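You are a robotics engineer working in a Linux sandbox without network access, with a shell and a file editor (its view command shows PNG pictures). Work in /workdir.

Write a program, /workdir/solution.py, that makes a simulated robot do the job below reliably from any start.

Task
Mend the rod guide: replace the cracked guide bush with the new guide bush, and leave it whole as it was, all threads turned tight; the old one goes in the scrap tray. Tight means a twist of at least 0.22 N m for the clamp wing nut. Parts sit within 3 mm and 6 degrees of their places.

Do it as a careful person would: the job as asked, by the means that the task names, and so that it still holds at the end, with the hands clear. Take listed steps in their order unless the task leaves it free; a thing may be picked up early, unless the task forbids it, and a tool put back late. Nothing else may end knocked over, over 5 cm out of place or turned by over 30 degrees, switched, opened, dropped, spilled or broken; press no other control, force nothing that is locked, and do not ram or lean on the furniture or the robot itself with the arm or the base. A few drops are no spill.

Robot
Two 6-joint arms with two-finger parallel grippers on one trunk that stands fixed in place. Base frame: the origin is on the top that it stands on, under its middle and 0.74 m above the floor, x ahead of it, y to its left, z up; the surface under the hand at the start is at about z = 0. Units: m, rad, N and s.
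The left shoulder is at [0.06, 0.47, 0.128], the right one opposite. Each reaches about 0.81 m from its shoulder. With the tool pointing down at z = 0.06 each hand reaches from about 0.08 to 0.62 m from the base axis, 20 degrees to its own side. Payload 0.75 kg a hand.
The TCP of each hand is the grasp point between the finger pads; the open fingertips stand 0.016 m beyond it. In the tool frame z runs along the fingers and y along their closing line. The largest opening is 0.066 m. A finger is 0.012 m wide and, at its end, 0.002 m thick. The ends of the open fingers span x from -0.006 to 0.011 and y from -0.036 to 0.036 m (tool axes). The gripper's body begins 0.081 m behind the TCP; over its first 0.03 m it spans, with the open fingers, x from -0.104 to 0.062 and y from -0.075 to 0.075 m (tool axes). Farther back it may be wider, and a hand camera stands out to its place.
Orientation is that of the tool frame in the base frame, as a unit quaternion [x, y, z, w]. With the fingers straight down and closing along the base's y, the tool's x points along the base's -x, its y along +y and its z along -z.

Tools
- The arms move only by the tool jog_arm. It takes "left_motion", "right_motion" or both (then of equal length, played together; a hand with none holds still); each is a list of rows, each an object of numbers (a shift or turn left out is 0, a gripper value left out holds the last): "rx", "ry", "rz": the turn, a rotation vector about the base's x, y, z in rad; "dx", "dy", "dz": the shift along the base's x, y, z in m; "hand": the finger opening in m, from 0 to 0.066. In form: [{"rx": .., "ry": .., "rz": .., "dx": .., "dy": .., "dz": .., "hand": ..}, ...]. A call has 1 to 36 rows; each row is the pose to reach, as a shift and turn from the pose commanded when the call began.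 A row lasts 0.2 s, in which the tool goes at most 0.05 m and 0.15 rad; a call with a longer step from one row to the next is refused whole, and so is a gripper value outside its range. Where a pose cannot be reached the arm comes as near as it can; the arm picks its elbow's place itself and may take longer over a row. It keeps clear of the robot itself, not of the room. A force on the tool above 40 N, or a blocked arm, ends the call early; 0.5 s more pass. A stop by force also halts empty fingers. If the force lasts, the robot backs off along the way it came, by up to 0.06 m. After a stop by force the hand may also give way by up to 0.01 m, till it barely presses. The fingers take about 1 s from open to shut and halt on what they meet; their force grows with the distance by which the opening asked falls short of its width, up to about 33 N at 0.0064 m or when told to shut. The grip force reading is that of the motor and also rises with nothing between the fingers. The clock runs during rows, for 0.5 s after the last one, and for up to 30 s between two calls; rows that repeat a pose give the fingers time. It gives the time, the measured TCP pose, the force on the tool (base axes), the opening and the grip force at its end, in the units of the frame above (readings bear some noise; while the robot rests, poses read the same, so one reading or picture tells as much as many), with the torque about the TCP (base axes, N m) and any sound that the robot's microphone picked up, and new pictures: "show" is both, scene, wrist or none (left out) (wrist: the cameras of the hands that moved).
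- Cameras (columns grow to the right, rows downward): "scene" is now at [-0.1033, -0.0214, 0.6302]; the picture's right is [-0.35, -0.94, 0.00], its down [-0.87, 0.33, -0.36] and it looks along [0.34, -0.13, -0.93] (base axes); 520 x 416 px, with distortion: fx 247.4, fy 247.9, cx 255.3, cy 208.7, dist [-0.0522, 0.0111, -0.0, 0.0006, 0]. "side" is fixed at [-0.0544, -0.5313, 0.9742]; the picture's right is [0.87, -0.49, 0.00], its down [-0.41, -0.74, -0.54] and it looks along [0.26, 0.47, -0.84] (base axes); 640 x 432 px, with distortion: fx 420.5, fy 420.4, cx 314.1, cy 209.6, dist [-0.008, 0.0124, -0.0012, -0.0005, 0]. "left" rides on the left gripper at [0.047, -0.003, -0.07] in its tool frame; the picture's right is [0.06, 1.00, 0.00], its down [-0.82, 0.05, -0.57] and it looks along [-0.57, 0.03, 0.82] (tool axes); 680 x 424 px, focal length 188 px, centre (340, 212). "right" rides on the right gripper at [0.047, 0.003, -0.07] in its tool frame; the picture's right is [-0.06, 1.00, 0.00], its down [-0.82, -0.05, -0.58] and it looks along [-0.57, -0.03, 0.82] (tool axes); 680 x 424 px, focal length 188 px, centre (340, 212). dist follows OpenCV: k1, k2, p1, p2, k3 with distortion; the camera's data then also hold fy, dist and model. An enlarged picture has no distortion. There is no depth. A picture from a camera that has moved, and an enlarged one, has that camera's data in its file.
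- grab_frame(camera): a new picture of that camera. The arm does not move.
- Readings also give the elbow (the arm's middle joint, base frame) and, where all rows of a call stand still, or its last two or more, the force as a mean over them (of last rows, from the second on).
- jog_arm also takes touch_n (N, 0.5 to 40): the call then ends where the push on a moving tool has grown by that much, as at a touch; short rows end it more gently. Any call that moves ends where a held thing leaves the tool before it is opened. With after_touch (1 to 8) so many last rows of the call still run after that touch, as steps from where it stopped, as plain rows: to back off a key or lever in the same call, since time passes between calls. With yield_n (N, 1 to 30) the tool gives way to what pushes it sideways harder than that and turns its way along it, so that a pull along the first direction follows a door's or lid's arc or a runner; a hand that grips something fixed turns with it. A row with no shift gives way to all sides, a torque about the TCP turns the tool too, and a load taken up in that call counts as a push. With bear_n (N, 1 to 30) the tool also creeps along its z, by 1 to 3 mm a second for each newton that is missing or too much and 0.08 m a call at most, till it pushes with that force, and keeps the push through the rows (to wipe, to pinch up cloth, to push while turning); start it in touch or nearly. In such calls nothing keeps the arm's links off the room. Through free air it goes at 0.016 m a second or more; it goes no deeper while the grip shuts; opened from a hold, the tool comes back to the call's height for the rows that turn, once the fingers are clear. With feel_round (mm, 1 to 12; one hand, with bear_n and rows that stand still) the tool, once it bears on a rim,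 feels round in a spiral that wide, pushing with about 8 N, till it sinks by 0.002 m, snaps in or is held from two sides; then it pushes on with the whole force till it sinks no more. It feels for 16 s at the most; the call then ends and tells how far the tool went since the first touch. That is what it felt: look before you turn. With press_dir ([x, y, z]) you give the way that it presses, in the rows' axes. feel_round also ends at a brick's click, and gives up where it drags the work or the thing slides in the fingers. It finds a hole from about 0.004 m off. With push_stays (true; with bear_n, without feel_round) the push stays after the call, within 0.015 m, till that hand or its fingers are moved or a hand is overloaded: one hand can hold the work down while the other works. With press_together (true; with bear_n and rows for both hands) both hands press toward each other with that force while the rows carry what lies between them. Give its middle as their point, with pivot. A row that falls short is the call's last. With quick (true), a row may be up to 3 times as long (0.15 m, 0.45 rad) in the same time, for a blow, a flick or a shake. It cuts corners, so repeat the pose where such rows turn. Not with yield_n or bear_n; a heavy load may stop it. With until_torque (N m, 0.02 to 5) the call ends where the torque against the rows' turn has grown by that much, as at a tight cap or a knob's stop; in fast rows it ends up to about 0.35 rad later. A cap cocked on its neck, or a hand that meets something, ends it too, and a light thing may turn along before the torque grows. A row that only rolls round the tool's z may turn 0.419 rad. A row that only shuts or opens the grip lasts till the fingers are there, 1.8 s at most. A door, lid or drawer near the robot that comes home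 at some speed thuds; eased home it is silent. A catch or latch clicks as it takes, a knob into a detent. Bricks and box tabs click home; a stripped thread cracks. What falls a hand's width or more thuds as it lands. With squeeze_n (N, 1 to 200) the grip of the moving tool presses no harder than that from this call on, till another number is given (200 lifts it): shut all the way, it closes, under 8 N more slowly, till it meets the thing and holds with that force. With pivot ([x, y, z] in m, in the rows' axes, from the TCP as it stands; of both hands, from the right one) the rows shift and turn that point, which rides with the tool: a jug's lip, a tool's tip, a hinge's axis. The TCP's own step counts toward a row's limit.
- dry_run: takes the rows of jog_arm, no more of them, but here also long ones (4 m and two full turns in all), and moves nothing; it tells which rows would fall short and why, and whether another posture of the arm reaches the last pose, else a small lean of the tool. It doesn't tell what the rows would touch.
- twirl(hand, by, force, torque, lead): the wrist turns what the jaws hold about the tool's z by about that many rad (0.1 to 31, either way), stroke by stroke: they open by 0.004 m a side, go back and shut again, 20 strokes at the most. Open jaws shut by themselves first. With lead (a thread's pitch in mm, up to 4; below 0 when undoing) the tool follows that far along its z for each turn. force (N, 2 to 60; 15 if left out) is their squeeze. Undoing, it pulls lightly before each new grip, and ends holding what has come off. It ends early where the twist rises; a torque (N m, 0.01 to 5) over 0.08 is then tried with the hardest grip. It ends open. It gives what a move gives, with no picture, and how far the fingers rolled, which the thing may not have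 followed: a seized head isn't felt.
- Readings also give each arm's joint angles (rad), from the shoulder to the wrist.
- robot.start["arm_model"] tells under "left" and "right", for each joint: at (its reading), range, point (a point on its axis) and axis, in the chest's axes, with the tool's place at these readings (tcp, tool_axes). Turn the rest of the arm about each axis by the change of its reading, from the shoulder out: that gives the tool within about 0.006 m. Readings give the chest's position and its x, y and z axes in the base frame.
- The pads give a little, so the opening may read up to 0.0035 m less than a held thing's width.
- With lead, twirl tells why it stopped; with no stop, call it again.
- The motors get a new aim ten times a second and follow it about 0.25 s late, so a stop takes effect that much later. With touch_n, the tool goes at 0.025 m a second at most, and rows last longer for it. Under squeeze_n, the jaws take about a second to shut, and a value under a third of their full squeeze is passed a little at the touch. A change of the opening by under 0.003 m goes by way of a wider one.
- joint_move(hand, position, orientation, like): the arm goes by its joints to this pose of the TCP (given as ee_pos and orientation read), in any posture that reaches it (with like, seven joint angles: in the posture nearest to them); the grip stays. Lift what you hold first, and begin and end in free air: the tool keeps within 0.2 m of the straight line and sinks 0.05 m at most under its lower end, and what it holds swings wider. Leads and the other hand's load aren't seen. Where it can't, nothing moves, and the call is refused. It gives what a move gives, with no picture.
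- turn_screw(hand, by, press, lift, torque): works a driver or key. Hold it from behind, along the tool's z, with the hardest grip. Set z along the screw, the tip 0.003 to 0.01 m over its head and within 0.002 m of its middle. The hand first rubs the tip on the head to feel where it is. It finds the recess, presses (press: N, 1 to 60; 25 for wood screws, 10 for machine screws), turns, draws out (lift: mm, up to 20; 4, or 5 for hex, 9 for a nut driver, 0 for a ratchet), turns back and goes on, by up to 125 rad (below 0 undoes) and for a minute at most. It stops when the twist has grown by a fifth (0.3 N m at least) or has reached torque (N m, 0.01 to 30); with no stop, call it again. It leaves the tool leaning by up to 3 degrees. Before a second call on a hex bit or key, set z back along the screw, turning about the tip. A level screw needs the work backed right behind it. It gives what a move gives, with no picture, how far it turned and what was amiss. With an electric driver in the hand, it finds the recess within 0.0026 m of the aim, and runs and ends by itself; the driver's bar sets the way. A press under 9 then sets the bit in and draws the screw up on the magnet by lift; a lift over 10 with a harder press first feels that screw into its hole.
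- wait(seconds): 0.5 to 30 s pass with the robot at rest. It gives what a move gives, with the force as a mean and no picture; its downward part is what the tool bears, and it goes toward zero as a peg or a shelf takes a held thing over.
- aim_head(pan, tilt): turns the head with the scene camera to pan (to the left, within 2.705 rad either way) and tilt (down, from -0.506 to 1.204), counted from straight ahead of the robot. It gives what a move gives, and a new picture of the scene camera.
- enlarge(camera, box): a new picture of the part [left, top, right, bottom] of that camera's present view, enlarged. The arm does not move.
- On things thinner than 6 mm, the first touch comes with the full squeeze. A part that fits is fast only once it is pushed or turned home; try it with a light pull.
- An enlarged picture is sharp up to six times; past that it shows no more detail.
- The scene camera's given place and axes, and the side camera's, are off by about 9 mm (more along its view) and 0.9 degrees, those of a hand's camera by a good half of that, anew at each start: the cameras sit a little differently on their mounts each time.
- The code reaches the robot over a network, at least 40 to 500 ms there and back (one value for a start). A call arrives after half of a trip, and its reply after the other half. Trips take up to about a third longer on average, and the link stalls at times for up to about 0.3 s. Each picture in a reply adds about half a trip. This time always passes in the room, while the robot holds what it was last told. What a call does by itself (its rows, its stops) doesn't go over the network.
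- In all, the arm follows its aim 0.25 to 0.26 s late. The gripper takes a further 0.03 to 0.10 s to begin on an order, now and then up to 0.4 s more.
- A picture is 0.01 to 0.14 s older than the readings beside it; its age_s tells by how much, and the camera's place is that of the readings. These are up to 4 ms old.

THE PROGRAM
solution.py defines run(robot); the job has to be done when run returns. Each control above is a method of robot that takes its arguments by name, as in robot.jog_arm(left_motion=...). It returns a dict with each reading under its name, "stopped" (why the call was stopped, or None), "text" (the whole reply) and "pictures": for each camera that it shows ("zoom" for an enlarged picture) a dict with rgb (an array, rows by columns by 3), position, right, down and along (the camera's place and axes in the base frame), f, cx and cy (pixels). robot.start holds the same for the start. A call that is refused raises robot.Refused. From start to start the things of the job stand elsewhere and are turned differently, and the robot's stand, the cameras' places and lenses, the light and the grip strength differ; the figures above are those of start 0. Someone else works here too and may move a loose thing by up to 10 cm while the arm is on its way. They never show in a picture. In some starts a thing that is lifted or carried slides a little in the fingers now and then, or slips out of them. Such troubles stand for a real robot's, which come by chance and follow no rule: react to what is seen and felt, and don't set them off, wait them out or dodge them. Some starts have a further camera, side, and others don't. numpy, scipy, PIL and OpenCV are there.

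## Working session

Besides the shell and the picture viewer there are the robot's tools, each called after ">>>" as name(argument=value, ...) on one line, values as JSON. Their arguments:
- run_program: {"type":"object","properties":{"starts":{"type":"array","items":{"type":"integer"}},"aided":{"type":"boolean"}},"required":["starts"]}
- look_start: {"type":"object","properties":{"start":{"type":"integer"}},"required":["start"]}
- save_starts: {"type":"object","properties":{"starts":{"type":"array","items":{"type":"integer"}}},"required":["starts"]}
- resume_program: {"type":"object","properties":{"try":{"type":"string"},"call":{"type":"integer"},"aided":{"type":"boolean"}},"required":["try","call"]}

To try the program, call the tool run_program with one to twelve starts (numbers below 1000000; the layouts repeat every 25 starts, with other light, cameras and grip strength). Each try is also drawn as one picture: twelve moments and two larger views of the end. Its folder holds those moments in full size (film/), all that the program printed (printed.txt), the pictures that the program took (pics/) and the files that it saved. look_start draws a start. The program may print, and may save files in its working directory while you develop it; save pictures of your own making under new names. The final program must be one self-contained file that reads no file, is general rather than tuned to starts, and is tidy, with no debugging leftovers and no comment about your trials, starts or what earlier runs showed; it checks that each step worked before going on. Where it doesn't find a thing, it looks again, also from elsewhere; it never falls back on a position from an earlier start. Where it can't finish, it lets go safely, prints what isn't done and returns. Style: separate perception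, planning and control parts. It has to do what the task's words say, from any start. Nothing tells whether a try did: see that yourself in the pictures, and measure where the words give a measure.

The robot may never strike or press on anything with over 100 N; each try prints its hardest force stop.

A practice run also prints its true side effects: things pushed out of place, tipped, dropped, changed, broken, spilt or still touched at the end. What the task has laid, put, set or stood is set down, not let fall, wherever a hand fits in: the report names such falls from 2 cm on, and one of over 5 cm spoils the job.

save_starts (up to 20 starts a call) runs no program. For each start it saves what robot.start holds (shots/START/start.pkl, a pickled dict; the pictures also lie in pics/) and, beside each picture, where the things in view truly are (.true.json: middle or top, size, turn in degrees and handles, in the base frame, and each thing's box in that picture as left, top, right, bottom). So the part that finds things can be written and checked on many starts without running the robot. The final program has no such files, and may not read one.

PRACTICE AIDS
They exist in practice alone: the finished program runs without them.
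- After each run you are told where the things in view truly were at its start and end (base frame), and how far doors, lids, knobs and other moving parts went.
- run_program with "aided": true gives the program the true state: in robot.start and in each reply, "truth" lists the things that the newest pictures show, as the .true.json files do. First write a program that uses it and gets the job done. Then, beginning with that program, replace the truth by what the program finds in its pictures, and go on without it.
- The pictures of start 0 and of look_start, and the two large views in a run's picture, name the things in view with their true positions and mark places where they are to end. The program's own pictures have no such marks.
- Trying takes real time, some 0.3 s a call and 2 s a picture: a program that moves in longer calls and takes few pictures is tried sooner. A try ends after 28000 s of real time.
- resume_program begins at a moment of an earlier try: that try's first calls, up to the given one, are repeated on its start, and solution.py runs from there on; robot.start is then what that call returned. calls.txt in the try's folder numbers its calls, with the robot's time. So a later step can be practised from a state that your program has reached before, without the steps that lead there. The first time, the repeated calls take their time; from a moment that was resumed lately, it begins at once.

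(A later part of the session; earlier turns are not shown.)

```bash
cd /workdir && cat src/i_plan.py src/k_arm.py
```

```text
# ----------------------------------------------------------------------------
# Planning: grasps, free places and the hand's room
# ----------------------------------------------------------------------------

def from_above(tip, yaw):
    """The tool's pose with the fingers straight down and their ends at this point."""
    return pose(np.asarray(tip) + Z * FINGER_END, pointing_down(yaw))


class Grasp:
    """A way to hold a part, given in its frame: where the fingers end, how they point, and how they close.

    A proper grasp serves to fit the part. Any other only takes it to the bare table, where the hand leans
    so that the part's direction up comes as near to upright as the gripper's body allows. With rise (1 or
    -1) the hand leans sideways instead, that finger uppermost, and the part is tipped over.
    """

    def __init__(self, tip, approach, closing, width, proper=False, up=Z, rise=0, offset=3.5):
        axes = np.column_stack([np.cross(closing, approach), closing, approach])
        self.T = pose(mm(*tip), axes) @ pose(-X * offset * MM - Z * FINGER_END)
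        self.width, self.opening, self.proper, self.rise = width * MM, (width + 15) * MM, proper, rise
        wanted = heading((1e-6 - up @ approach, up @ axes[:, 0]))
        self.lean = -45 * DEG * rise * X if rise else np.clip(wanted, -45 * DEG, 33 * DEG) * Y
        self.left_askew = 100 * DEG if rise else np.arccos(np.clip(-turn(self.lean)[2] @ axes.T @ up, -1, 1))


def swung(centre, beyond, approach, closing, degrees, width, **options):
    """A grasp that is swung about its closing line, which runs through centre; the fingers end beyond that."""
    approach = turn(closing * degrees * DEG) @ approach
    return Grasp(np.add(centre, beyond * approach), approach, closing, width, **options)


SIGNS = (-1, 1)
NUT_FINGER_HEIGHT = 3.5 * MM
GRASPS = {
    NUT: [Grasp((0, 0, NUT_FINGER_HEIGHT / MM), -Z, s * Y, 17.7, True, offset=0) for s in SIGNS]
    + [swung((0, 0, 19), 5, -Z, s * X, angle, 40.3) for s in SIGNS for angle in range(0, 360, 15)]
    + [Grasp((0, 3 * t, 6.4), t * Y, s * Z, 12.8) for s in SIGNS for t in SIGNS],
    CLAMP: [Grasp((0, 24 * s, 5), -Z, s * X, 24, True, offset=0) for s in SIGNS]
    + [swung((0, -24 * s, 10), 5, -Z, s * X, angle, 24) for s in SIGNS for angle in (-25, 0, 25)]
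    + [Grasp((4 * t, -20 * s * t, 8.5), -t * X, s * Z, 17, rise=s) for s in SIGNS for t in SIGNS]
    + [Grasp((0, -20 * s, 8), Z, s * X, 24, rise=1) for s in SIGNS],
    BUSH: [Grasp((0, 0, 8), -Z, s * X, 35, True) for s in SIGNS]
    + [swung((0, 0, 0), 0, -Z, s * X, angle, 35) for s in SIGNS for angle in (-40, -20, 20)]
    + [swung((0, 0, 0), 4, -Z, s * Y, angle, 26) for s in SIGNS for angle in (-15, 0, 15)]
    + [swung((14 * t, 0, 0), 5, -t * X, closing, angle, 34, up=np.cross(closing, X) * t * np.sign(angle))
       for closing in (Y, -Y, Z, -Z) for t in SIGNS for angle in (-45, 33)],
    ROD: [Grasp((KNOB[0] / MM, 0, -3.5), -Z, s * Y, 22, True, offset=3) for s in SIGNS],
}
GRASPS[OLD_BUSH] = GRASPS[BUSH]


def resting_as_held(part, yaw):
    """The pose at which a held part is set down at the origin, with the tool so turned."""
    return part.kind.resting(pointing_down(yaw) @ turn(part.grasp.lean) @ part.grasp.T[:3, :3].T)


def detours(start, end):
    """The two upper corners of a way: first as they are, then moved ever farther from the pole."""
    way = (end - start)[:3, 3]
    closest = start[:3, 3] + way * np.clip(-(start[:2, 3] @ way[:2]) / (way[:2] @ way[:2] + 1e-9), 0, 1)
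    yield start, end
    for size in (0.02, 0.04, 0.07, 0.1):
        aside = pose((unit(closest * (1, 1, 0)) + 0.5 * (X + Z)) * size)
        yield from ((aside @ start, end), (start, aside @ end), (aside @ start, aside @ end))


class Room:
    """The bare table as the head saw it, the camera pole, and what stands tall at the table's far side."""

    HAND = np.array([mm(x, s * y, -90) for s in SIGNS for x, y in (
        (-104, 8), (-98, 28), (-70, 35), (-45, 55), (-22, 75), (8, 76), (36, 68), (60, 48), (62, 16))])
    POLE_RADIUS = 0.033
    MARGIN = 0.03

    def __init__(self, bench):
        self.bench = bench
        self.bare, self.ahead = np.zeros(Plan.POINTS.shape[:2], bool), np.ones(Plan.POINTS.shape[:2])

    def chart(self, view):
        bare = cv2.morphologyEx(Plan(view).bare().astype(np.uint8), cv2.MORPH_OPEN, np.ones((7, 7), np.uint8)) > 0
        self.bare = bare & (Plan.POINTS[..., 0] > -0.02)
        low = bare | Plan.within(self.bench.guide.pose, mm(-100, -65), mm(100, 65))
        self.ahead = Plan.depth(np.maximum.accumulate(low[::-1], axis=0)[::-1])

    def crowding(self, hand, q):
        """A measure of how near the gripper comes to the pole, which leans back, and to the tall things."""
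        hull = apply(hand.chain.tool_pose(q), np.vstack([self.HAND, finger_skin(0.04)]))
        pole = np.hypot(hull[:, 0] + np.maximum(0.4 * hull[:, 2] - 0.035, 0), hull[:, 1]).min() - self.POLE_RADIUS
        hull = apply(hand.bearings.true_pose(q), self.HAND)
        gaps = np.array([pole, (Plan.read(self.ahead, hull) + 0.3 * hull[:, 2]).min()])
        return 10 * np.maximum(self.MARGIN - gaps, 0).sum() + 100 * max(0.005 - pole, 0)

    def cost(self, hand, poses):
        joints = [hand.joints_for(T) for T in poses]
        if any(q is None or abs(q[5]) > 2.75 for q in joints):
            return np.inf
        return sum(self.crowding(hand, q) + 15 * max(0.03 - hand.chain.spare(q), 0) + 0.01 * q[5] ** 2 for q in joints)

    def way(self, hand, start, end, goal):
        """Poses that lead to the goal by these two corners, which are moved where the way would be crowded."""
        here, ways = hand.pose, []
        for corners in detours(start, end):
            first, second = map(hand.drawn_in, corners)
            stops = [first] * (norm(first - here) > 3 * MM) + [second] * (norm(second - goal) > 3 * MM) + [goal]
            try:
                costs = [self.crowding(hand, q) for q in [hand.arm.joints] + hand.path(stops, 0.02)]
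            except Trouble:
                continue
            if max(costs) < max(costs[0], costs[-1], 0.12) + 0.03:
                return stops
            ways.append((max(costs), stops))
        if not ways:
            raise Trouble(f"the {hand.side} arm has no way to where it is needed")
        return min(ways, key=lambda way: way[0])[1]

    def easiest(self, hand, options):
        """Of several lists of tool poses, the index of the one that suits the arm best."""
        costs = [self.cost(hand, poses) for poses in options]
        if min(costs) == np.inf:
            raise Trouble(f"a place is out of the {hand.side} arm's reach")
        return int(np.argmin(costs))

    def serves(self, hand, part, places):
        """Whether a hand that holds the part properly reaches one of these poses, with something to spare."""
        spare = pose(unit((places[0][:3, 3] - hand.chain.shoulder) * (1, 1, 0)) * 0.01 + Z * 0.07)
        return any(self.cost(hand, [spare @ P @ grasp.T]) < np.inf
                   for P in places for grasp in GRASPS[part.kind] if grasp.proper)

    def hindrance(self, part, T, opening):
        """A measure of how much is in the way of a grip at pose T, or nearly so, and of like grips that failed."""
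        skin = np.vstack([apply(T, finger_skin(opening)), apply(T, self.HAND) - Z * 0.015])
        shifts = mm((0, 0, 0), (4, 0, 0), (-4, 0, 0), (0, 4, 0), (0, -4, 0), (0, 0, -18)) @ T[:3, :3].T
        hits = self.bench.others(part).hides(100 * Z, np.vstack(skin + shifts[:, None])).reshape(len(shifts), -1)
        alike = [abs(F[:3, 1] @ T[:3, 1]) > 0.9 and norm((F - T)[:2, 3]) < 0.025 for F in part.tried_grips]
        return 0.6 * hits.any(1).sum() + 0.01 * hits.sum() + 1.2 * sum(alike)

    def best_grasp(self, hand, part, places):
        """The grasp that suits the part as it lies, and its cost; a proper one has to suit one of these poses too."""
        costs = []
        for grasp in GRASPS[part.kind]:
            T = part.pose @ grasp.T
            lean, level = np.arccos(np.clip(-T[2, 2], -1, 1)), abs(T[2, 1]) * grasp.width < 12 * MM
            possible = lean < 56 * DEG and apply(T, self.HAND)[:, 2].min() > 0.025
            possible = possible and (level or grasp.rise or grasp.proper)
            cost = self.cost(hand, [T, T @ pose(-Z * 0.04)]) if possible else np.inf
            if cost < np.inf and grasp.proper:
                cost += 2 * lean ** 2 + min((self.cost(hand, [P @ grasp.T]) for P in places), default=0)
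            elif cost < np.inf:
                cost += 1 + 0.5 * lean ** 2 + 1.5 * grasp.left_askew
            if cost < np.inf and part.holder is Table:
                cost += self.hindrance(part, T, grasp.opening)
            costs.append(cost)
        note("grasps", hand.side, int(np.argmin(costs)), np.sort(costs)[:3])
        return GRASPS[part.kind][int(np.argmin(costs))], min(costs)

    def free_place(self, part, near, hands):
        """A pose on the bare table, near a point and within these hands' reach, for the part that the first holds."""
        bench, points = self.bench, Plan.POINTS
        taken = Plan.within(bench.guide.pose, mm(-120, -85), mm(120, 85))
        taken |= Plan.within(bench.guide.pose, mm(0, -25), mm(210, 25))
        for other in bench.parts:
            if other.holder is Table and other not in (part, bench.guide):
                taken |= np.linalg.norm(points - other.middle[:2], axis=2) < other.kind.radius
        depth = Plan.depth(self.bare & ~taken)
        cost = np.linalg.norm(points - near[:2], axis=2) + 5 * np.maximum(0.09 - self.ahead, 0)
        cost += 5 * np.maximum(0.15 - np.linalg.norm(points, axis=2), 0)
        for hand in hands:
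            reach = np.linalg.norm(points - hand.chain.shoulder[:2], axis=2)
            cost += 20 * np.maximum(np.abs(reach - 0.375) - 0.16, 0)
        options = []
        for yaw in np.arange(0, 2 * np.pi, np.pi / 6):
            rest = resting_as_held(part, yaw)
            ends = [s * rest[:3, 1] * max(part.kind.radius - 0.022, 0) for s in (-1, 0, 1)]
            low = [point * share for point in apply(rest @ part.grasp.T, self.HAND) if point[2] < 0.055 for share in (0.5, 1)]
            room = np.min([Plan.read(depth, points + point[:2]) for point in ends + low], axis=0)
            total = cost + 20 * np.maximum(0.036 - room, 0)
            place = pose((*points[np.unravel_index(total.argmin(), total.shape)], 0)) @ rest
            options.append((total.min() + self.cost(hands[0], [raised(place, z) @ inv(part.T) for z in (0, 0.1)]), place))
        total, place = min(options, key=lambda option: option[0])
        if total == np.inf:
            raise Trouble(f"there is no place for the {part.name}")
        return place

    def viewpoint(self, hand, spot, unlike=None):
        """A pose from which the hand's camera sees a spot of the table; from another side than the view unlike."""
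        back = (hand.chain.shoulder - spot) * (1, 1, 0)
        tip = spot * (1, 1, 0) + unit(back) * max(0.01, norm(back) - 0.52) + Z * max(0.1, spot[2] + 0.06)
        options = [from_above(tip + away, heading(back) + k * np.pi / 4)
                   for away in (0 * X, unit(back) * 0.06, unit(tip * (1, 1, 0)) * 0.06) for k in range(-2, 3)]
        if unlike:
            former = unit(unlike.camera[:3, 3] - spot)
            options = sorted(options, key=lambda T: unit((T @ hand.mount)[:3, 3] - spot) @ former)[:8]
        return options[self.easiest(hand, [[T] for T in options])]

    def stroke_range(self, hand, tip):
        """The half turn of the wrist's roll in which the hand is least crowded over this point."""
        q = hand.joints_for(from_above(tip, heading(hand.chain.shoulder - tip)))
        if q is None:
            raise Trouble(f"a wing nut is out of the {hand.side} arm's reach")
        rolls = np.arange(-2.5, 2.51, 0.1)
        costs = [self.crowding(hand, np.r_[q[:5], r]) + 0.003 * r * r for r in rolls]
        low = rolls[np.convolve(costs, np.ones(32), "valid").argmin()]
        return low, low + np.pi


# ----------------------------------------------------------------------------
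# Control: the link to the robot, and moving a soft arm exactly
# ----------------------------------------------------------------------------

class Trouble(Exception):
    """A step could not be done, perhaps because a part was not where it was thought to be."""

    def __init__(self, message, missing=None):
        super().__init__(message)
        self.missing = missing


class Link:
    """Calls the robot and keeps its latest readings."""

    def __init__(self, robot):
        self.robot, self.readings = robot, dict(robot.start)

    def call(self, name, **arguments):
        try:
            reply = getattr(self.robot, name)(**arguments)
        except self.robot.Refused as refusal:
            raise Trouble(f"the robot refused a call ({refusal})") from refusal
        self.readings.update(reply)
        return reply


class Arm:
    """One arm in terms of its motors' readings.

    Friction makes each joint trail its aim by some play, and weight makes it sag. Both are added to the
    rows, so that the joints come to rest where they are wanted. The robot does not tell its aim; a Kalman
    filter keeps track of it, along with the play and what the sag's formula misses.
    """

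    PLAY = np.array([4.0, 11.4, 7.8, 1.9, 1.9, 5.0]) * 1e-3
    BIAS = np.array([1.0, 4.0, 2.0, 0.4, 0.8, 0.5]) * 1e-3
    SCATTER = np.array([1.3, 3.0, 3.2, 1.7, 3.2, 3.0]) * 1e-3
    MOST_ROWS = 36

    def __init__(self, link, side):
        self.link, self.side = link, side
        self.chain = Chain(link.robot.start, side)
        self.play, self.bias = self.PLAY.copy(), np.zeros(6)
        self.covariance = np.diag(np.r_[np.zeros(6), self.BIAS, 0.15 * self.PLAY] ** 2)
        self._lose_aim()

    def reading(self, name):
        return self.link.readings[f"{self.side}_{name}"]

    @property
    def joints(self):
        direct = np.array(self.reading("joint angles"))[self.chain.used]
        tool = pose(self.reading("ee_pos"), Rotation.from_quat(self.reading("orientation")).as_matrix())
        derived = self.chain.solve(tool, direct)
        return direct if derived is None or np.abs(derived - direct).max() > 0.02 else (direct + derived) / 2

    def sag(self, q):
        points = self.chain.links(q)[2]
        outward = unit((points[4] - self.chain.shoulder) * (1, 1, 0))
        elbow, wrist = (points[[2, 4]] - self.chain.shoulder) @ outward
        return self.bias + (0, -0.0555 * elbow - 0.0325 * wrist, -0.0248 * (wrist - elbow), 0, 0, 0)

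    def _aim_jacobian(self):
        """An error of the aim stays fixed in the base's axes for the shift, and in the tool's for the turn."""
        T, J = self.chain.forward(self.aim)
        return np.vstack([J[:3], T[:3, :3].T @ J[3:]])

    def _lose_aim(self):
        q = self.joints
        self.aim = q + self.sag(q)
        J = self._aim_jacobian()
        self.covariance[:6], self.covariance[:, :6] = 0, 0
        self.covariance[:6, :6] = J @ np.diag((self.PLAY + 4e-3) ** 2) @ J.T

    def _learn(self, senses, travel):
        q = self.joints
        driven = (senses != 0) | (self.PLAY < 2e-3)
        self.covariance[6:12, 6:12] += np.diag(self.BIAS ** 2) * min(travel + 0.03, 1)
        to_joints = np.linalg.pinv(self._aim_jacobian(), 1e-3)
        H = np.hstack([to_joints, -np.eye(6), -np.diag(senses)])[driven]
        surprise = (q - self.aim + self.sag(q))[driven]
        spread = H @ self.covariance @ H.T + np.diag((self.SCATTER + self.PLAY * (senses == 0))[driven] ** 2)
        if surprise @ np.linalg.solve(spread, surprise) > 100:
            return
        gain = self.covariance @ H.T @ np.linalg.inv(spread)
        change = gain @ surprise
        self.aim = self.aim + to_joints @ change[:6]
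        self.bias, self.play = self.bias + change[6:12], self.play + change[12:]
        self.covariance -= gain @ H @ self.covariance
        note('   arm', senses.astype(int), np.round(surprise * 1e3, 1), np.round(self.bias * 1e3, 1), np.round(self.play * 1e3, 1))

    def follow(self, path, opening=None, hold=2, free=True, show="none", **options):
        """Plays joint positions, one a row. A joint that the path leaves where it is keeps its aim.

        The play is taken out again at the end, or the joints would creep on.
        free: the hand touches nothing, so the way the joints follow can be learned from.
        """
        before = self.joints
        aims, aim, mark = [], self.aim, before
        senses, run = np.zeros(6), np.zeros(6)
        for q in path:
            moving = np.abs(q - mark) > 5e-4
            sense = np.where(moving, np.sign(q - mark), senses)
            run = np.where(sense == senses, run, 0) + np.abs(q - mark) * moving
            senses, mark = sense, np.where(moving, q, mark)
            aim = np.where(senses != 0, q + self.sag(q) + senses * self.play, aim)
            aims.append(aim)
        aims += [aim] * hold + [aim - senses * self.play]
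        for first in range(0, len(aims), self.MOST_ROWS):
            last = first + self.MOST_ROWS >= len(aims)
            reply = self.send(aims[first:first + self.MOST_ROWS], opening, show=show if last else "none", **options)
        if free:
            self._learn(senses * (run > 4e-3), norm((path[-1] - before)[:5]))
        return reply

    def relax(self):
        """Aims at where the joints are, so that the tool stops pressing."""
        q = self.joints
        self.send([(self.aim + q + self.sag(q)) / 2, q + self.sag(q)])

    def send(self, aims, opening=None, **options):
        """Plays aims for the joints as they are."""
        origin, rows = self.chain.tool_pose(self.aim), []
        for aim in aims:
            T = self.chain.tool_pose(aim)
            step = np.r_[T[:3, 3] - origin[:3, 3], turn_vector(T[:3, :3] @ origin[:3, :3].T)]
            rows.append(dict(zip(("dx", "dy", "dz", "rx", "ry", "rz"), map(float, step))))
            if opening is not None:
                rows[-1]["hand"] = float(min(opening, FULL_OPENING))
        reply = self.link.call("jog_arm", **{f"{self.side}_motion": rows}, **options)
        self.aim = aims[-1]
        short = "out of reach" in reply["text"]
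        if short or reply["stopped"]:
            note("STOP", reply["stopped"], [t for t in reply["text"].split("\n") if ": [" not in t][-4:])
            self._lose_aim()
            raise Trouble(f"the {self.side} arm was stopped ({reply['stopped'] or 'out of reach'})")
        return reply
```

```bash
cd /workdir && cat src/l_hand.py src/n_job.py src/z_main.py
```

```text
def eased(count):
    """Shares of a way, row by row, that start and end gently; no step is longer than 1 / count."""
    steps = np.r_[0.5, np.ones(max(count - 1, 0)), 0.5, 0.2] if count > 1 else np.array([0.75, 0.25])
    return np.cumsum(steps) / steps.sum()


class Hand:
    """One hand in terms of its true pose, as far as the sightings of the guide have told it."""

    up = -Z

    def __init__(self, link, side):
        self.link, self.side = link, side
        self.arm = Arm(link, side)
        self.chain = self.arm.chain
        self.bearings = Bearings(self.chain)
        self.mount = nominal_mount(side)
        self.lens = View(link.robot.start["pictures"][side])

    @property
    def pose(self):
        return self.bearings.true_pose(self.arm.joints)

    @property
    def opening(self):
        return float(self.arm.reading("width"))

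    def joints_for(self, goal):
        """Readings that give this true pose, with the wrist's roll within half a turn; None if there are none."""
        q = self.bearings.joints_for(goal, self.chain.guess(goal))
        if q is None:
            return None
        q[5] = wrap(q[5])
        within = (q > self.chain.low + 0.02).all() and (q < self.chain.high - 0.02).all()
        return q if within and self.chain.spare(q) > 4 * MM else None

    def drawn_in(self, T):
        """The nearest pose on the level way from T to the shoulder that the arm reaches with ease."""
        inward = unit((self.chain.shoulder - T[:3, 3]) * (1, 1, 0))
        for nearer in (pose(inward * shift) @ T for shift in np.arange(0, 0.2, 0.01)):
            q = self.joints_for(nearer)
            if q is not None and self.chain.spare(q) > 0.012:
                return nearer
        return T

    def route(self, start, end, speed, spin=0.11):
        """Joint positions along which the tool goes straight while the wrist rolls evenly."""
        unrolled = np.r_[np.ones(5), 0]
        A, B = self.chain.tool_pose(start * unrolled), self.chain.tool_pose(end * unrolled)
        shift, twist, roll = B[:3, 3] - A[:3, 3], turn_vector(B @ inv(A)), end[5] - start[5]
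        count = int(np.ceil(max(norm(shift) / speed, (norm(twist) + abs(roll)) / spin, 1)))
        q, path = start * unrolled, []
        for t in eased(count):
            q = self.chain.solve(pose(A[:3, 3] + t * shift, turn(t * twist) @ A[:3, :3]), q)
            if q is None:
                raise Trouble("a pose is out of reach")
            path.append(q + (1 - unrolled) * (start[5] + t * roll))
        return path

    def path(self, goals, speed):
        """Joint positions that lead straight from one true pose to the next."""
        q, path = self.arm.joints, []
        for goal in goals:
            end = self.joints_for(goal)
            if end is None:
                raise Trouble("a pose is out of reach")
            path += self.route(q, end, speed)
            q = end
        return path

    def go(self, *goals, speed=0.03, **options):
        reply = self.arm.follow(self.path(goals, speed), **options)
        note("go", self.side, err(self, goals[-1]))
        return reply

    def settle(self, goal, point=Z * FINGER_END, within=0.8 * MM):
        """Corrects the pose until a point of the tool is over its place at the goal."""
        gain = 0.7
        for _ in range(7):
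            before = apply(self.pose, point)
            off, lean = before - apply(goal, point), turn_vector(self.pose @ inv(goal))
            far = abs(off[2]) > 1.8 * MM or norm(off[:2]) > 3.5 * MM
            if far or norm(lean[:2]) > 1.3 * DEG or abs(lean[2]) > 4 * DEG:
                self.go(goal)
            elif norm(off[:2]) > within or abs(lean[2]) > 0.7 * DEG:
                self.trim(goal, point, gain)
                gain = gain + 0.4 if norm(apply(self.pose, point) - before) < 0.25 * MM else 0.7
            else:
                return

    def feed(self, goal, way, beyond):
        """Goes in steps along a direction to the goal and beyond it, until something holds the tool back.

        Returns how far short of the goal the tool ends.
        """
        short = way @ (goal - self.pose)[:3, 3]
        for left in np.linspace(short, -beyond, 1 + int(np.ceil(max(short + beyond, MM) / (5.6 * MM))))[1:]:
            self.go(pose(-way * left) @ goal, speed=0.004, free=False, hold=1)
            short = way @ (goal - self.pose)[:3, 3]
            lag, push = short - left, -way @ self.arm.reading("contact_force")
            note("  fed", round(lag * 1e3, 1), round(push, 1))
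            if lag / MM + 0.5 * push > 7.3:
                self.arm.relax()
                break
        note("feed", round(short * 1e3, 1), round(left * 1e3, 1), ft(self))
        return short

    def trim(self, goal, point, gain):
        """Brings a point of the tool over its place at the goal by the wrist alone, which has little play."""
        q, T = self.arm.joints, self.pose
        J = self.chain.forward(q + self.bearings.state[:6])[1][:, 3:]
        moves = J[:3] + np.cross(J[3:].T, T[:3, :3] @ point).T
        error = np.r_[(apply(goal, point) - apply(T, point))[:2], turn_vector(goal @ inv(T))[2]]
        step = np.linalg.solve(np.vstack([moves[:2], J[5]]), error)
        step[2] *= abs(error[2]) > 0.3 * DEG
        self.arm.follow([q + np.r_[0, 0, 0, gain * step]], hold=1)
        note("trim", mmdeg(np.r_[apply(self.pose, point) - apply(goal, point), turn_vector(self.pose @ inv(goal))]))

    def grip(self, opening, **options):
        return self.arm.send([self.arm.aim] * 2, opening, **options)

    def roll(self, angle, before=None, step=0.4, **options):
        """Rolls the wrist to this reading, after setting the fingers to the opening before."""
        aim = self.arm.aim
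        by = angle - aim[5]
        count = max(int(np.ceil(abs(by) / step)), 1)
        shares = np.r_[[0] * 2 * (before is not None), np.arange(1, count + 1) / count, 1]
        return self.arm.send([aim + np.r_[np.zeros(5), by * t] for t in shares], before, **options)

    def view(self, reply=None, box=None):
        """A picture of the hand's camera, with the fingers masked and the camera's true pose."""
        if box is not None:
            picture = self.link.call("enlarge", camera=self.side, box=box)["pictures"]["zoom"]
        else:
            picture = (reply or self.link.call("grab_frame", camera=self.side))["pictures"][self.side]
        view = View(picture)
        view.camera = self.camera
        block_fingers(view, self.mount, self.opening)
        return view

    def closer(self, point, radius):
        """An enlarged view of a ball round this point."""
        return self.view(box=self.lens.frame(self.camera, point, radius))

    @property
    def camera(self):
        return self.pose @ self.mount

    def calibrate(self):
        """Finds the camera's true place on the hand from the fingers' edges."""
        shots = []
        for opening in (0.04, 0.015, FULL_OPENING):
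            reply = self.arm.send([self.arm.aim] * 3, opening, show="wrist")
            shots.append((View(reply["pictures"][self.side]), self.opening))
        zoom = self.link.call("enlarge", camera=self.side, box=[int(k * n / 3) for k in (1, 2) for n in self.lens.size])
        shots.append((View(zoom["pictures"]["zoom"]), self.opening))
        mount = find_mount(self.side, shots)
        if mount is not None:
            self.mount = mount
        return mount is not None


class Head:
    """The scene camera."""

    TILT = 1.2

    def __init__(self, link):
        self.link, self.lens = link, None
        self.pans = deque((0.0, 0.5, -0.5))

    def view(self, pan):
        self.lens = View(self.link.call("aim_head", pan=pan, tilt=self.TILT)["pictures"]["scene"])
        return self.lens

    def closer(self, point, radius):
        box = self.lens.frame(self.lens.camera, point, radius)
        return View(self.link.call("enlarge", camera="scene", box=box)["pictures"]["zoom"])


# ----------------------------------------------------------------------------
# The job
# ----------------------------------------------------------------------------

def seated(part, place, axis):
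    """Whether a part lies at this pose in its holder's frame, with this axis of its own in line."""
    off, middle = inv(place) @ part.T, part.kind.middle
    shift, askew = apply(off, middle) - middle, norm(np.cross(off[:3, :3] @ axis, axis))
    return norm(shift[:2]) < 2.8 * MM and abs(shift[2]) < 4.5 * MM and askew < 5 * DEG


class Job(Threading):
    """The steps. Each can be begun again after a trouble, and goes on from how things then are."""

    ROD_PULL = 0.075
    TRIES = 8

    def steps(self):
        return [("find the things", self.prepare),
                ("take the first wing nut off", lambda: self.take_nut_off(0)),
                ("take the second wing nut off", lambda: self.take_nut_off(1)),
                ("take the clamp off", self.take_clamp_off),
                ("draw the rod back", lambda: self.slide_rod(self.ROD_PULL, 5 * MM)),
                ("put the cracked bush in the tray", self.scrap_old_bush),
                ("fit the new bush", self.fit_new_bush),
                ("push the rod home", lambda: self.slide_rod(0.0, 1.2 * MM)),
                ("put the clamp on", self.put_clamp_on),
                ("screw the first wing nut tight", lambda: self.put_nut_on(0)),
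                ("screw the second wing nut tight", lambda: self.put_nut_on(1)),
                ("stand clear", self.free_hands)]

    def prepare(self):
        for hand in (self.left, self.right):
            self.park(hand)
            if not (hand.calibrate() or hand.calibrate()):
                raise Trouble(f"the {hand.side} camera does not show its fingers clearly")
        for part in (self.bench.guide, self.bench.tray, self.bench.new_bush):
            self.survey(part)
        self.take_bearings(self.right)

    def hand_for(self, part, places):
        return self.able_hands(part, [self.bench.guide.pose @ place for place in places])[0]

    def nut_places(self, index):
        """The poses at which a nut's thread begins."""
        return [flat_pose(*STUDS[index][:2], CLAMP_TOP + self.THREAD, k * np.pi / 4) for k in range(8)]

    def take_nut_off(self, index):
        nut = self.bench.nuts[index]
        hand = self.hand_for(nut, self.nut_places(index))
        if nut.holder is self.bench.guide:
            self.unscrew(hand, nut, STUDS[index])
        self.put_aside(self.fetch(nut), nut, hand)

    def take_clamp_off(self):
        clamp = self.bench.clamp
        self.put_aside(self.fetch(clamp), clamp, self.hand_for(clamp, [pose(SADDLE)]))

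    def slide_rod(self, to, within):
        hand, rod, guide = self.right, self.bench.rod, self.bench.guide
        self.use(hand)
        for _ in range(4):
            self.seize(hand, rod, [guide.pose @ pose((to, 0, ROD_HEIGHT))])
            for _ in range(10):
                at = (inv(guide.pose) @ rod.pose)[0, 3]
                if abs(to - at) < within / 2:
                    break
                goal = guide.pose @ pose((at + np.clip(to - at, -0.02, 0.02), 0, ROD_HEIGHT)) @ inv(rod.T)
                self.look(hand, hand.go(goal, speed=0.008, free=False, show="wrist"))
                note("rod", mmdeg(difference(guide.pose, rod.pose)), ft(hand))
            self.let_go(hand, rod, guide, True)
            note("rod at", mmdeg(difference(np.eye(4), rod.T)))
            if abs(rod.T[0, 3] - to) < within:
                return
        raise Trouble("the rod does not slide")

    def scrapped(self):
        bush = self.bench.old_bush
        at = apply(inv(self.bench.tray.pose), bush.middle)
        return bush.holder is Table and np.abs(at[:2]).max() < 0.05 and at[2] < 0.035

    def scrap_old_bush(self):
        bush, tray = self.bench.old_bush, self.bench.tray
        if self.scrapped():
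            return
        hand = self.fetch(bush, [raised(tray.pose, BUSH_RADIUS)], anyhow=True)
        for _ in range(3):
            before = tray.middle
            places = [raised(tray.pose, TRAY_FLOOR) @ resting_as_held(bush, k * np.pi / 2) for k in range(4)]
            place = places[self.room.easiest(hand, [[P @ inv(bush.T)] for P in places])]
            view = self.look(hand, self.travel(hand, raised(place, 0.09) @ inv(bush.T), show="wrist"), False)
            if not self.bench.measure(view, tray, spread_of(6, 4, 1, 3)):
                raise Trouble("the scrap tray is not where it was", tray)
            if norm((tray.middle - before)[:2]) < 0.012:
                break
        self.lower(hand, bush, place)
        self.let_go(hand, bush, Table, False)
        if not self.scrapped():
            raise Trouble("the cracked bush is not in the tray")

    def fit(self, part, places, mouth):
        hand = self.fetch(part, [self.bench.guide.pose @ place for place in places])
        self.insert(hand, part, places, mouth)

    def fit_new_bush(self):
        bush = self.bench.new_bush
        self.fit(bush, [flat_pose(*SADDLE, yaw) for yaw in (0, np.pi)], 0.016)
        if not seated(bush, pose(SADDLE), X):
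            raise Trouble("the new bush does not sit in the saddle")

    def put_clamp_on(self):
        clamp = self.bench.clamp
        self.fit(clamp, [pose(SADDLE)], STUD_TOP - SADDLE[2])
        if not seated(clamp, pose(SADDLE), Y):
            raise Trouble("the clamp does not sit on the saddle")

    def put_nut_on(self, index):
        nut, places, start = self.bench.nuts[index], self.nut_places(index), CLAMP_TOP + self.THREAD
        if nut.holder is not self.bench.guide or nut.T[2, 3] > start + 2 * MM:
            self.fit(nut, places, STUD_TOP - start)
        self.screw_down(self.hand_for(nut, places), nut, STUDS[index])

    def free_hands(self):
        """Lets go of what is fixed, takes note of what has been lost, and parks the hands."""
        for hand in (self.left, self.right):
            part = self.load(hand)
            if part is self.bench.rod:
                part.put(self.bench.guide)
            elif part:
                hand.grip(0.0)
                if hand.opening < part.grasp.width - 4.5 * MM:
                    part.put(Table, raised(part.pose, 0.015 - part.middle[2]))
                    part.lost = True
            if not self.load(hand):
                hand.grip(max(hand.opening, 0.044))
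            self.park(hand)

    def regroup(self, missing):
        """After a trouble: finds the guide again, and then whatever is not where it was thought to be."""
        bench = self.bench
        self.free_hands()
        self.head.pans.rotate()
        if bench.guide.holder is None:
            return
        if missing is bench.guide:
            self.survey(missing)
        view = self.take_bearings(self.right)
        if missing is bench.tray:
            self.survey(missing)
        elif missing is bench.rod:
            bench.measure(view, missing, spread_of(25, 1, 1, 1))
        elif missing and missing.kind.tumbles and missing.holder in (Table, bench.guide):
            missing.lost = True
        for part in bench.parts:
            if part.lost:
                self.locate(part)

    def attempt(self, step):
        trouble = None
        for _ in range(self.TRIES):
            try:
                if trouble:
                    self.regroup(trouble.missing)
                return step()
            except Trouble as new_trouble:
                trouble = new_trouble
                note("TROUBLE", trouble)
        raise trouble

    def give_up(self):
        """Sets down what is held and stands clear, as far as that can still be done."""
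        for action in (self.free_hands, lambda: self.unload(self.left), lambda: self.unload(self.right), self.free_hands):
            try:
                action()
            except Trouble as trouble:
                print(f"While standing clear: {trouble}.")

    def unload(self, hand):
        if self.load(hand):
            self.put_aside(hand, self.load(hand), hand)


def run(robot):
    job = Job(Link(robot))
    steps = job.steps()
    for index, (_, step) in enumerate(steps):
        try:
            job.attempt(step)
        except Trouble as trouble:
            job.give_up()
            print(f"Stopped, because {trouble}. Not done: {'; '.join(name for name, _ in steps[index:])}.")
            return
    print("The rod guide has its new bush, both wing nuts are tight, and the cracked bush is in the tray.")
```

```bash
cd /workdir && cat src/m_skills.py
```

```text
# ----------------------------------------------------------------------------
# Control: handling parts
# ----------------------------------------------------------------------------

class Handling:
    """Finding, picking up, carrying and placing, each checked by sight or feel."""

    CLEAR = 0.10
    HOVER = 0.035

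    def __init__(self, link):
        self.left, self.right, self.head = Hand(link, "left"), Hand(link, "right"), Head(link)
        self.bench = Bench()
        self.room = Room(self.bench)

    def load(self, hand):
        return next((part for part in self.bench.parts if part.holder is hand), None)

    def lowest(self, hand, T):
        """The height of the fingers' ends or of their load, with the tool at this pose."""
        load = self.load(hand)
        points = np.vstack([Z * FINGER_END, *([apply(load.T, load.kind.points)] if load else [])])
        return apply(T, points)[:, 2].min()

    def travel(self, hand, goal, **options):
        """Up, across and down to a pose, with the fingers and their load above everything on the table."""
        here, stops = hand.pose, [goal]
        if norm((goal - here)[:2, 3]) > 0.012 or norm(turn_vector(goal @ inv(here))) > 0.2:
            start, end = (raised(T, max(self.CLEAR - self.lowest(hand, T), 0)) for T in (here, goal))
            stops = self.room.way(hand, start, end, goal)
        return hand.go(*stops, **options)

    def park(self, hand):
        inward = -np.sign(hand.chain.shoulder[1])
        goal = from_above(hand.chain.shoulder * (1, 1, 0) + (0.14, inward * 0.14, 0.19), heading((-1, -inward)))
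        if norm(difference(hand.pose, goal)) > 0.03:
            self.travel(hand, goal)

    def use(self, hand):
        """Makes room for this hand, and lets it find its bearings."""
        self.park(self.left if hand is self.right else self.right)
        if hand.bearings.seen_at is None:
            self.take_bearings(hand)

    def spot(self, part):
        """A part's pose as the head's camera finds it, from one side or another; None if it does not."""
        self.park(self.left)
        self.park(self.right)
        for pan in self.head.pans:
            view = self.head.view(pan)
            finds = self.bench.search(view, part, part.middle if part.holder else mm(200, 0, 0), self.head.closer)
            if finds:
                return finds[0].T

    def survey(self, part):
        T = self.spot(part)
        if T is None:
            raise Trouble(f"the {part.name} is not to be seen", part)
        self.bench.found(part, T)
        if part is self.bench.guide:
            self.room.chart(self.head.lens)

    def likely_spots(self, part):
        """Where a lost part was last known, where the head sees it, and round the guide, which hides things."""
        yield part.middle
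        T = self.spot(part)
        if T is not None:
            yield apply(T, part.kind.middle)
        for x, y in ((-90, -80), (-90, 80), (70, 80), (70, -80)):
            yield apply(self.bench.guide.pose, mm(x, y, 0))

    def peer(self, hand, spot, unlike=None):
        goal = self.room.viewpoint(hand, spot, unlike)
        return self.look(hand, self.travel(hand, goal, opening=FULL_OPENING, show="wrist"), False)

    def locate(self, part):
        """Finds a lost part with a hand's camera, and makes sure of it from a second side."""
        bench = self.bench
        for spot in self.likely_spots(part):
            hand = self.left if spot[1] > 0.08 else self.right
            self.use(hand)
            for find in bench.search(self.peer(hand, spot), part, spot, hand.closer)[:3]:
                middle = apply(find.T, part.kind.middle)
                self.peer(hand, middle, find.view)
                find = bench.confirm(hand.closer(middle, 0.012 + 1.45 * part.kind.radius), part, find)
                if find.rating >= bench.LIKELY:
                    return bench.found(part, find.T)
        raise Trouble(f"the {part.name} is not to be found", part)

    def look(self, hand, reply=None, insist=True):
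        """Takes the hand's bearings from the guide. insist: the guide has to be in sight from here."""
        view = hand.view(reply)
        if not self.bench.sight(hand, view, insist) and insist:
            raise Trouble("the rod guide is not where it was", self.bench.guide)
        return view

    def take_bearings(self, hand):
        """Looks at the guide from well above it, twice over if this hand never has."""
        for height in (0.17, 0.13)[:1 + (hand.bearings.seen_at is None)]:
            middle = self.bench.guide.pose[:3, 3]
            back = (hand.chain.shoulder - middle) * (1, 1, 0)
            tip = middle + unit(back) * max(0.06, norm(back) - 0.5) + Z * height
            goal = from_above(tip, heading(back) + (0.17 - height) * 10)
            view = self.look(hand, self.travel(hand, goal, show="wrist"))
        return view

    def examine(self, hand, part, spread):
        margin = 3 * spread[0] + 0.2 * part.kind.radius
        return self.bench.measure(hand.closer(part.middle, part.kind.radius + margin), part, spread)

    def find(self, hand, part, spread):
        if not self.examine(hand, part, spread):
            raise Trouble(f"the {part.name} is not where it was", part)

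    def seize(self, hand, part, places):
        """Goes to a part, looks at it twice on the way down, and grips it."""
        built_in = part.holder is self.bench.guide
        spread = spread_of(1.5, 1, 1.5, 1.5) if built_in else spread_of(5, 6, 5, 5)
        for _ in range(4):
            grasp, cost = self.room.best_grasp(hand, part, places)
            if cost == np.inf:
                raise Trouble(f"the {part.name} is out of the {hand.side} arm's reach")
            planned = part.pose @ grasp.T
            reply = self.travel(hand, planned @ pose(-Z * self.HOVER), opening=grasp.opening, show="wrist")
            self.look(hand, reply, built_in)
            self.find(hand, part, spread)
            change = difference(planned, part.pose @ grasp.T)
            if norm(change[:3]) < 6 * MM and norm(change[3:]) < 10 * DEG:
                break
        else:
            raise Trouble(f"the {part.name} does not keep its place", part)
        goal, short = part.pose @ grasp.T, 0.0
        part.tried_grips.append(goal)
        if built_in or grasp.proper and not self.bench.over_guide(part.middle, 0.02):
            hand.go(goal, speed=0.012)
        else:
            short = hand.feed(goal, goal[:3, 2], 0.0)
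        if short > 7 * MM:
            raise Trouble(f"the fingers do not get down to the {part.name}", part)
        self.look(hand, insist=built_in)
        self.find(hand, part, spread / 2)
        goal = part.pose @ grasp.T
        held_back = min((inv(goal) @ hand.pose)[2, 3], 0.0) if short > 2 * MM else 0.0
        hand.settle(goal @ pose(Z * held_back), within=1 * MM)
        hand.grip(0.0)
        note("seize", part.name, grasp.proper, ft(hand))
        if abs(hand.opening + 1 * MM - grasp.width) > 2.5 * MM:
            raise Trouble(f"the {part.name} was not gripped", part)
        part.put(hand)
        part.grasp = grasp

    def draw_out(self, hand, part):
        """Lifts the held part straight off its seat."""
        rest, height = hand.pose, 0.011
        if self.bench.over_guide(part.middle, 0.0):
            free_from = STUD_TOP + 0.008 if part.kind in (CLAMP, NUT) else ROD_HEIGHT + 0.005
            height = max(height, free_from - self.lowest(hand, rest))
        if hand.feed(raised(rest, height), Z, 0.0) > 7 * MM:
            hand.go(rest, speed=0.006, free=False)
            hand.grip(part.grasp.opening)
            part.put(Table)
            raise Trouble(f"the {part.name} does not come off", part)
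        self.check_hold(hand, part)
        part.tried_grips.clear()

    def check_hold(self, hand, part):
        """Measures how the part sits in the fingers."""
        if hand.opening < part.grasp.width - 4.5 * MM:
            raise Trouble(f"the {part.name} slipped out of the fingers", part)
        if not self.examine(hand, part, spread_of(2, 2.5, 5, 4)):
            self.examine(hand, part, spread_of(4, 5, 14, 10))
        note("held", part.name, mmdeg(difference(inv(part.grasp.T), part.T)), round(hand.opening * 1e3, 1))

    def able_hands(self, part, places):
        """The hands that can bring a part to one of these poses, or take it from there."""
        hands = [hand for hand in (self.right, self.left) if not places or self.room.serves(hand, part, places)]
        if not hands:
            raise Trouble(f"the place of the {part.name} is out of reach")
        return hands

    def fetch(self, part, places=(), anyhow=False):
        """Gets a part into a hand that can take it to one of these poses. Returns that hand.

        On the way it may have to be found again, handed on by way of the table, or, unless it may be held
        anyhow, turned up.
        """
        hands = self.able_hands(part, places)

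        def effort(hand):
            return self.room.best_grasp(hand, part, ())[1] + 0.3 * (hand not in hands) + 0.2 * (hand is self.left)
        for _ in range(8):
            if part.lost:
                self.locate(part)
            held = part.holder in (self.right, self.left)
            hand = part.holder if held else min((self.right, self.left), key=effort)
            self.use(hand)
            if not held:
                self.seize(hand, part, places if hand in hands and not anyhow else ())
                self.draw_out(hand, part)
            if hand in hands and (anyhow or part.grasp.proper):
                return hand
            self.put_aside(hand, part, hands[0])
        raise Trouble(f"the {part.name} does not come to lie so that it can be taken")

    def let_go(self, hand, part, holder, insist):
        """Opens, draws back, and measures how the part has come to rest."""
        hand.grip(part.grasp.opening)
        part.put(holder)
        self.look(hand, hand.go(hand.pose @ pose(-Z * self.HOVER), speed=0.012, show="wrist"), insist)
        self.find(hand, part, spread_of(2, 2, 3, 3))

    def let_topple(self, hand, part):
        """Opens and draws back from a part that stands on an edge, so that it settles as it will."""
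        hand.grip(part.grasp.opening)
        part.put(Table)
        part.lost = True
        hand.go(hand.pose @ pose(-Z * self.HOVER), speed=0.012)

    def tip_over(self, hand, part):
        """With the part standing on an edge, loosens the grip and draws it over that edge with the upper finger."""
        hand.grip(hand.opening + 6 * MM)
        here = hand.pose
        back = -unit(here[:3, 2] * (1, 1, 0))
        hand.go(*[pose(back * a + Z * b) @ here for a, b in mm((12, 2), (30, 8), (45, 35))], speed=0.004, free=False)
        part.put(Table, here @ part.T)
        part.lost = True

    def lower(self, hand, part, place):
        """Lowers the held part until it rests on a level surface, at this pose."""
        self.look(hand, self.travel(hand, raised(place, 0.014) @ inv(part.T), show="wrist"), False)
        self.check_hold(hand, part)
        if hand.feed(place @ inv(part.T), -Z, 0.018) > 8 * MM:
            raise Trouble(f"something is in the way of the {part.name}")

    def put_aside(self, hand, part, taker):
        """Sets the held part down on the bare table, within the reach of the hand that takes it next."""
        self.lower(hand, part, self.room.free_place(part, apply(self.bench.guide.pose, SADDLE), [hand, taker]))
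        if part.grasp.rise:
            self.tip_over(hand, part)
        elif part.grasp.left_askew > 3 * DEG:
            self.let_topple(hand, part)
        else:
            self.let_go(hand, part, Table, False)

    def insert(self, hand, part, places, mouth):
        """Lowers the held part to one of these poses in the guide's frame; it enters at the height mouth above it."""
        guide = self.bench.guide
        place = places[self.room.easiest(hand, [[guide.pose @ P @ inv(part.T)] for P in places])]

        def tool(height):
            return raised(guide.pose @ place, height) @ inv(part.T)
        self.look(hand, self.travel(hand, tool(mouth + 0.016), show="wrist"))
        for _ in range(4):
            self.check_hold(hand, part)
            self.look(hand, hand.go(tool(mouth + 4 * MM), speed=0.012, show="wrist"))
            self.check_hold(hand, part)
            hand.settle(tool(mouth + 4 * MM), part.T[:3, 3])
            if hand.feed(tool(0), -Z, 6 * MM) < 4 * MM:
                break
            self.look(hand, hand.go(tool(mouth + 0.01), speed=0.006, free=False, show="wrist"))
        else:
            self.put_aside(hand, part, hand)
            raise Trouble(f"the {part.name} does not go in")
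        self.let_go(hand, part, guide, True)
        note("inserted", part.name, mmdeg(difference(place, part.T)))


class Threading(Handling):
    """Turning the wing nuts by half turns of the wrist, with the fingers on the hub between the wings."""

    PITCH = 1.25 * MM
    THREAD = 7.7 * MM
    PASSING = 0.054
    TIGHT = 0.62

    def over_stud(self, hand, stud, height, roll):
        """The tool's pose on a stud's axis, with the fingers' ends at this height and the wrist at this roll."""
        tip = apply(self.bench.guide.pose, stud + Z * height)
        T = from_above(tip, heading(hand.chain.shoulder - tip))
        q = hand.joints_for(T)
        if q is None:
            raise Trouble(f"a wing nut is out of the {hand.side} arm's reach")
        return T @ pose(rotation=turn(Z * (roll - q[5])))

    def wing_roll(self, hand, nut, stud, low):
        """The wrist's roll within half a turn above low at which the fingers pass beside the wings."""
        T = self.over_stud(hand, stud, CLAMP_TOP, 0.0)
        return low + (heading((inv(T) @ nut.pose)[:3, 0]) - low) % np.pi

    def on_hub(self, hand, nut, stud, low=None):
        """The tool's pose for gripping the hub: with the wrist's roll above low, or else near its present one."""
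        low = hand.arm.joints[5] - np.pi / 2 if low is None else low
        return self.over_stud(hand, stud, nut.T[2, 3] + NUT_FINGER_HEIGHT, self.wing_roll(hand, nut, stud, low))

    def gauge(self, hand, nut, stud, reply):
        """Measures the height and turn of a nut on its stud."""
        self.look(hand, reply)
        if not self.examine(hand, nut, spread_of(0.7, 1.5, 1.5, 20)):
            raise Trouble("a wing nut is not to be seen on its stud", nut)
        note("nut at", mmdeg(difference(pose(stud), nut.T)))
        nut.T = flat_pose(*stud[:2], nut.T[2, 3], heading(nut.T[:3, 0]))

    def reach_nut(self, hand, nut, stud, low):
        self.use(hand)
        above = raised(self.on_hub(hand, nut, stud, low), 0.028)
        self.gauge(hand, nut, stud, self.travel(hand, above, opening=self.PASSING, show="wrist"))
        goal = self.on_hub(hand, nut, stud)
        self.look(hand, hand.go(raised(goal, 0.028), goal, speed=0.012, show="wrist"))
        hand.settle(self.on_hub(hand, nut, stud), within=1 * MM)

    def regrip(self, hand, nut, stud, low, look):
        reply = hand.roll(self.wing_roll(hand, nut, stud, low), self.PASSING, show="wrist" if look else "none")
        if look:
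            self.gauge(hand, nut, stud, reply)
            hand.settle(self.on_hub(hand, nut, stud), within=1.2 * MM)

    def turn_nut(self, hand, nut, roll, shut=True):
        """Grips the hub and rolls the wrist to this reading."""
        before = hand.arm.joints[5]
        hand.roll(roll, 0.0 if shut else None)
        turned = before - hand.arm.joints[5]
        nut.T = raised(nut.T, turned * self.PITCH / (2 * np.pi)) @ pose(rotation=turn(Z * turned))
        note("turn", round(turned, 2), ft(hand))
        if abs(hand.opening - 2 * HUB_RADIUS) > 3.5 * MM:
            raise Trouble("a wing nut was not gripped", nut)

    def unscrew(self, hand, nut, stud):
        """Undoes a nut and lifts it off its stud."""
        low, _ = self.room.stroke_range(hand, nut.middle)
        self.reach_nut(hand, nut, stud, low + 0.2)
        for stroke in range(22):
            self.turn_nut(hand, nut, low)
            if nut.T[2, 3] > CLAMP_TOP + self.THREAD + 0.6 * MM:
                rest = hand.pose
                if hand.feed(raised(rest, 0.011), Z, 0.0) < 7 * MM:
                    nut.put(hand, hand.pose @ inv(rest) @ nut.pose)
                    nut.grasp = min(GRASPS[NUT], key=lambda grasp: norm(turn_vector(nut.T @ grasp.T)) + (not grasp.proper))
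                    return self.draw_out(hand, nut)
                hand.go(rest, free=False)
            self.regrip(hand, nut, stud, low + 0.2, stroke % 3 == 0 and nut.T[2, 3] < CLAMP_TOP + self.THREAD)
        raise Trouble("a wing nut does not come off")

    def tighten(self, hand, nut, high):
        """Turns on in small steps while the twist is watched. Tells if the nut got tight within the stroke."""
        hand.grip(0.0)
        twist = 0.0
        while hand.arm.joints[5] < high - 0.02:
            step = float(np.clip((self.TIGHT - twist) / 2.2, 0.04, 0.22))
            self.turn_nut(hand, nut, hand.arm.aim[5] + step, shut=False)
            twist = abs(hand.arm.reading("torque")[2])
            if twist >= self.TIGHT:
                return True
        return False

    def screw_down(self, hand, nut, stud):
        """Runs a nut down its stud and turns it tight."""
        low, high = self.room.stroke_range(hand, nut.middle)
        self.reach_nut(hand, nut, stud, low - 0.2)
        for stroke in range(26):
            near_seat = nut.T[2, 3] < CLAMP_TOP + 1.2 * MM
            if not near_seat:
                self.turn_nut(hand, nut, high)
            elif self.tighten(hand, nut, high):
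                break
            self.regrip(hand, nut, stud, low - 0.2, stroke % 3 == 2 or nut.T[2, 3] < CLAMP_TOP + 1.9 * MM)
        else:
            raise Trouble("a wing nut does not get tight")
        hand.roll(hand.arm.joints[5] - 0.3)
        hand.grip(self.PASSING)
        self.gauge(hand, nut, stud, hand.go(raised(hand.pose, 0.03), show="wrist"))
        if abs(nut.T[2, 3] - CLAMP_TOP) > 2.5 * MM:
            raise Trouble("a wing nut is tight before it is down")
```

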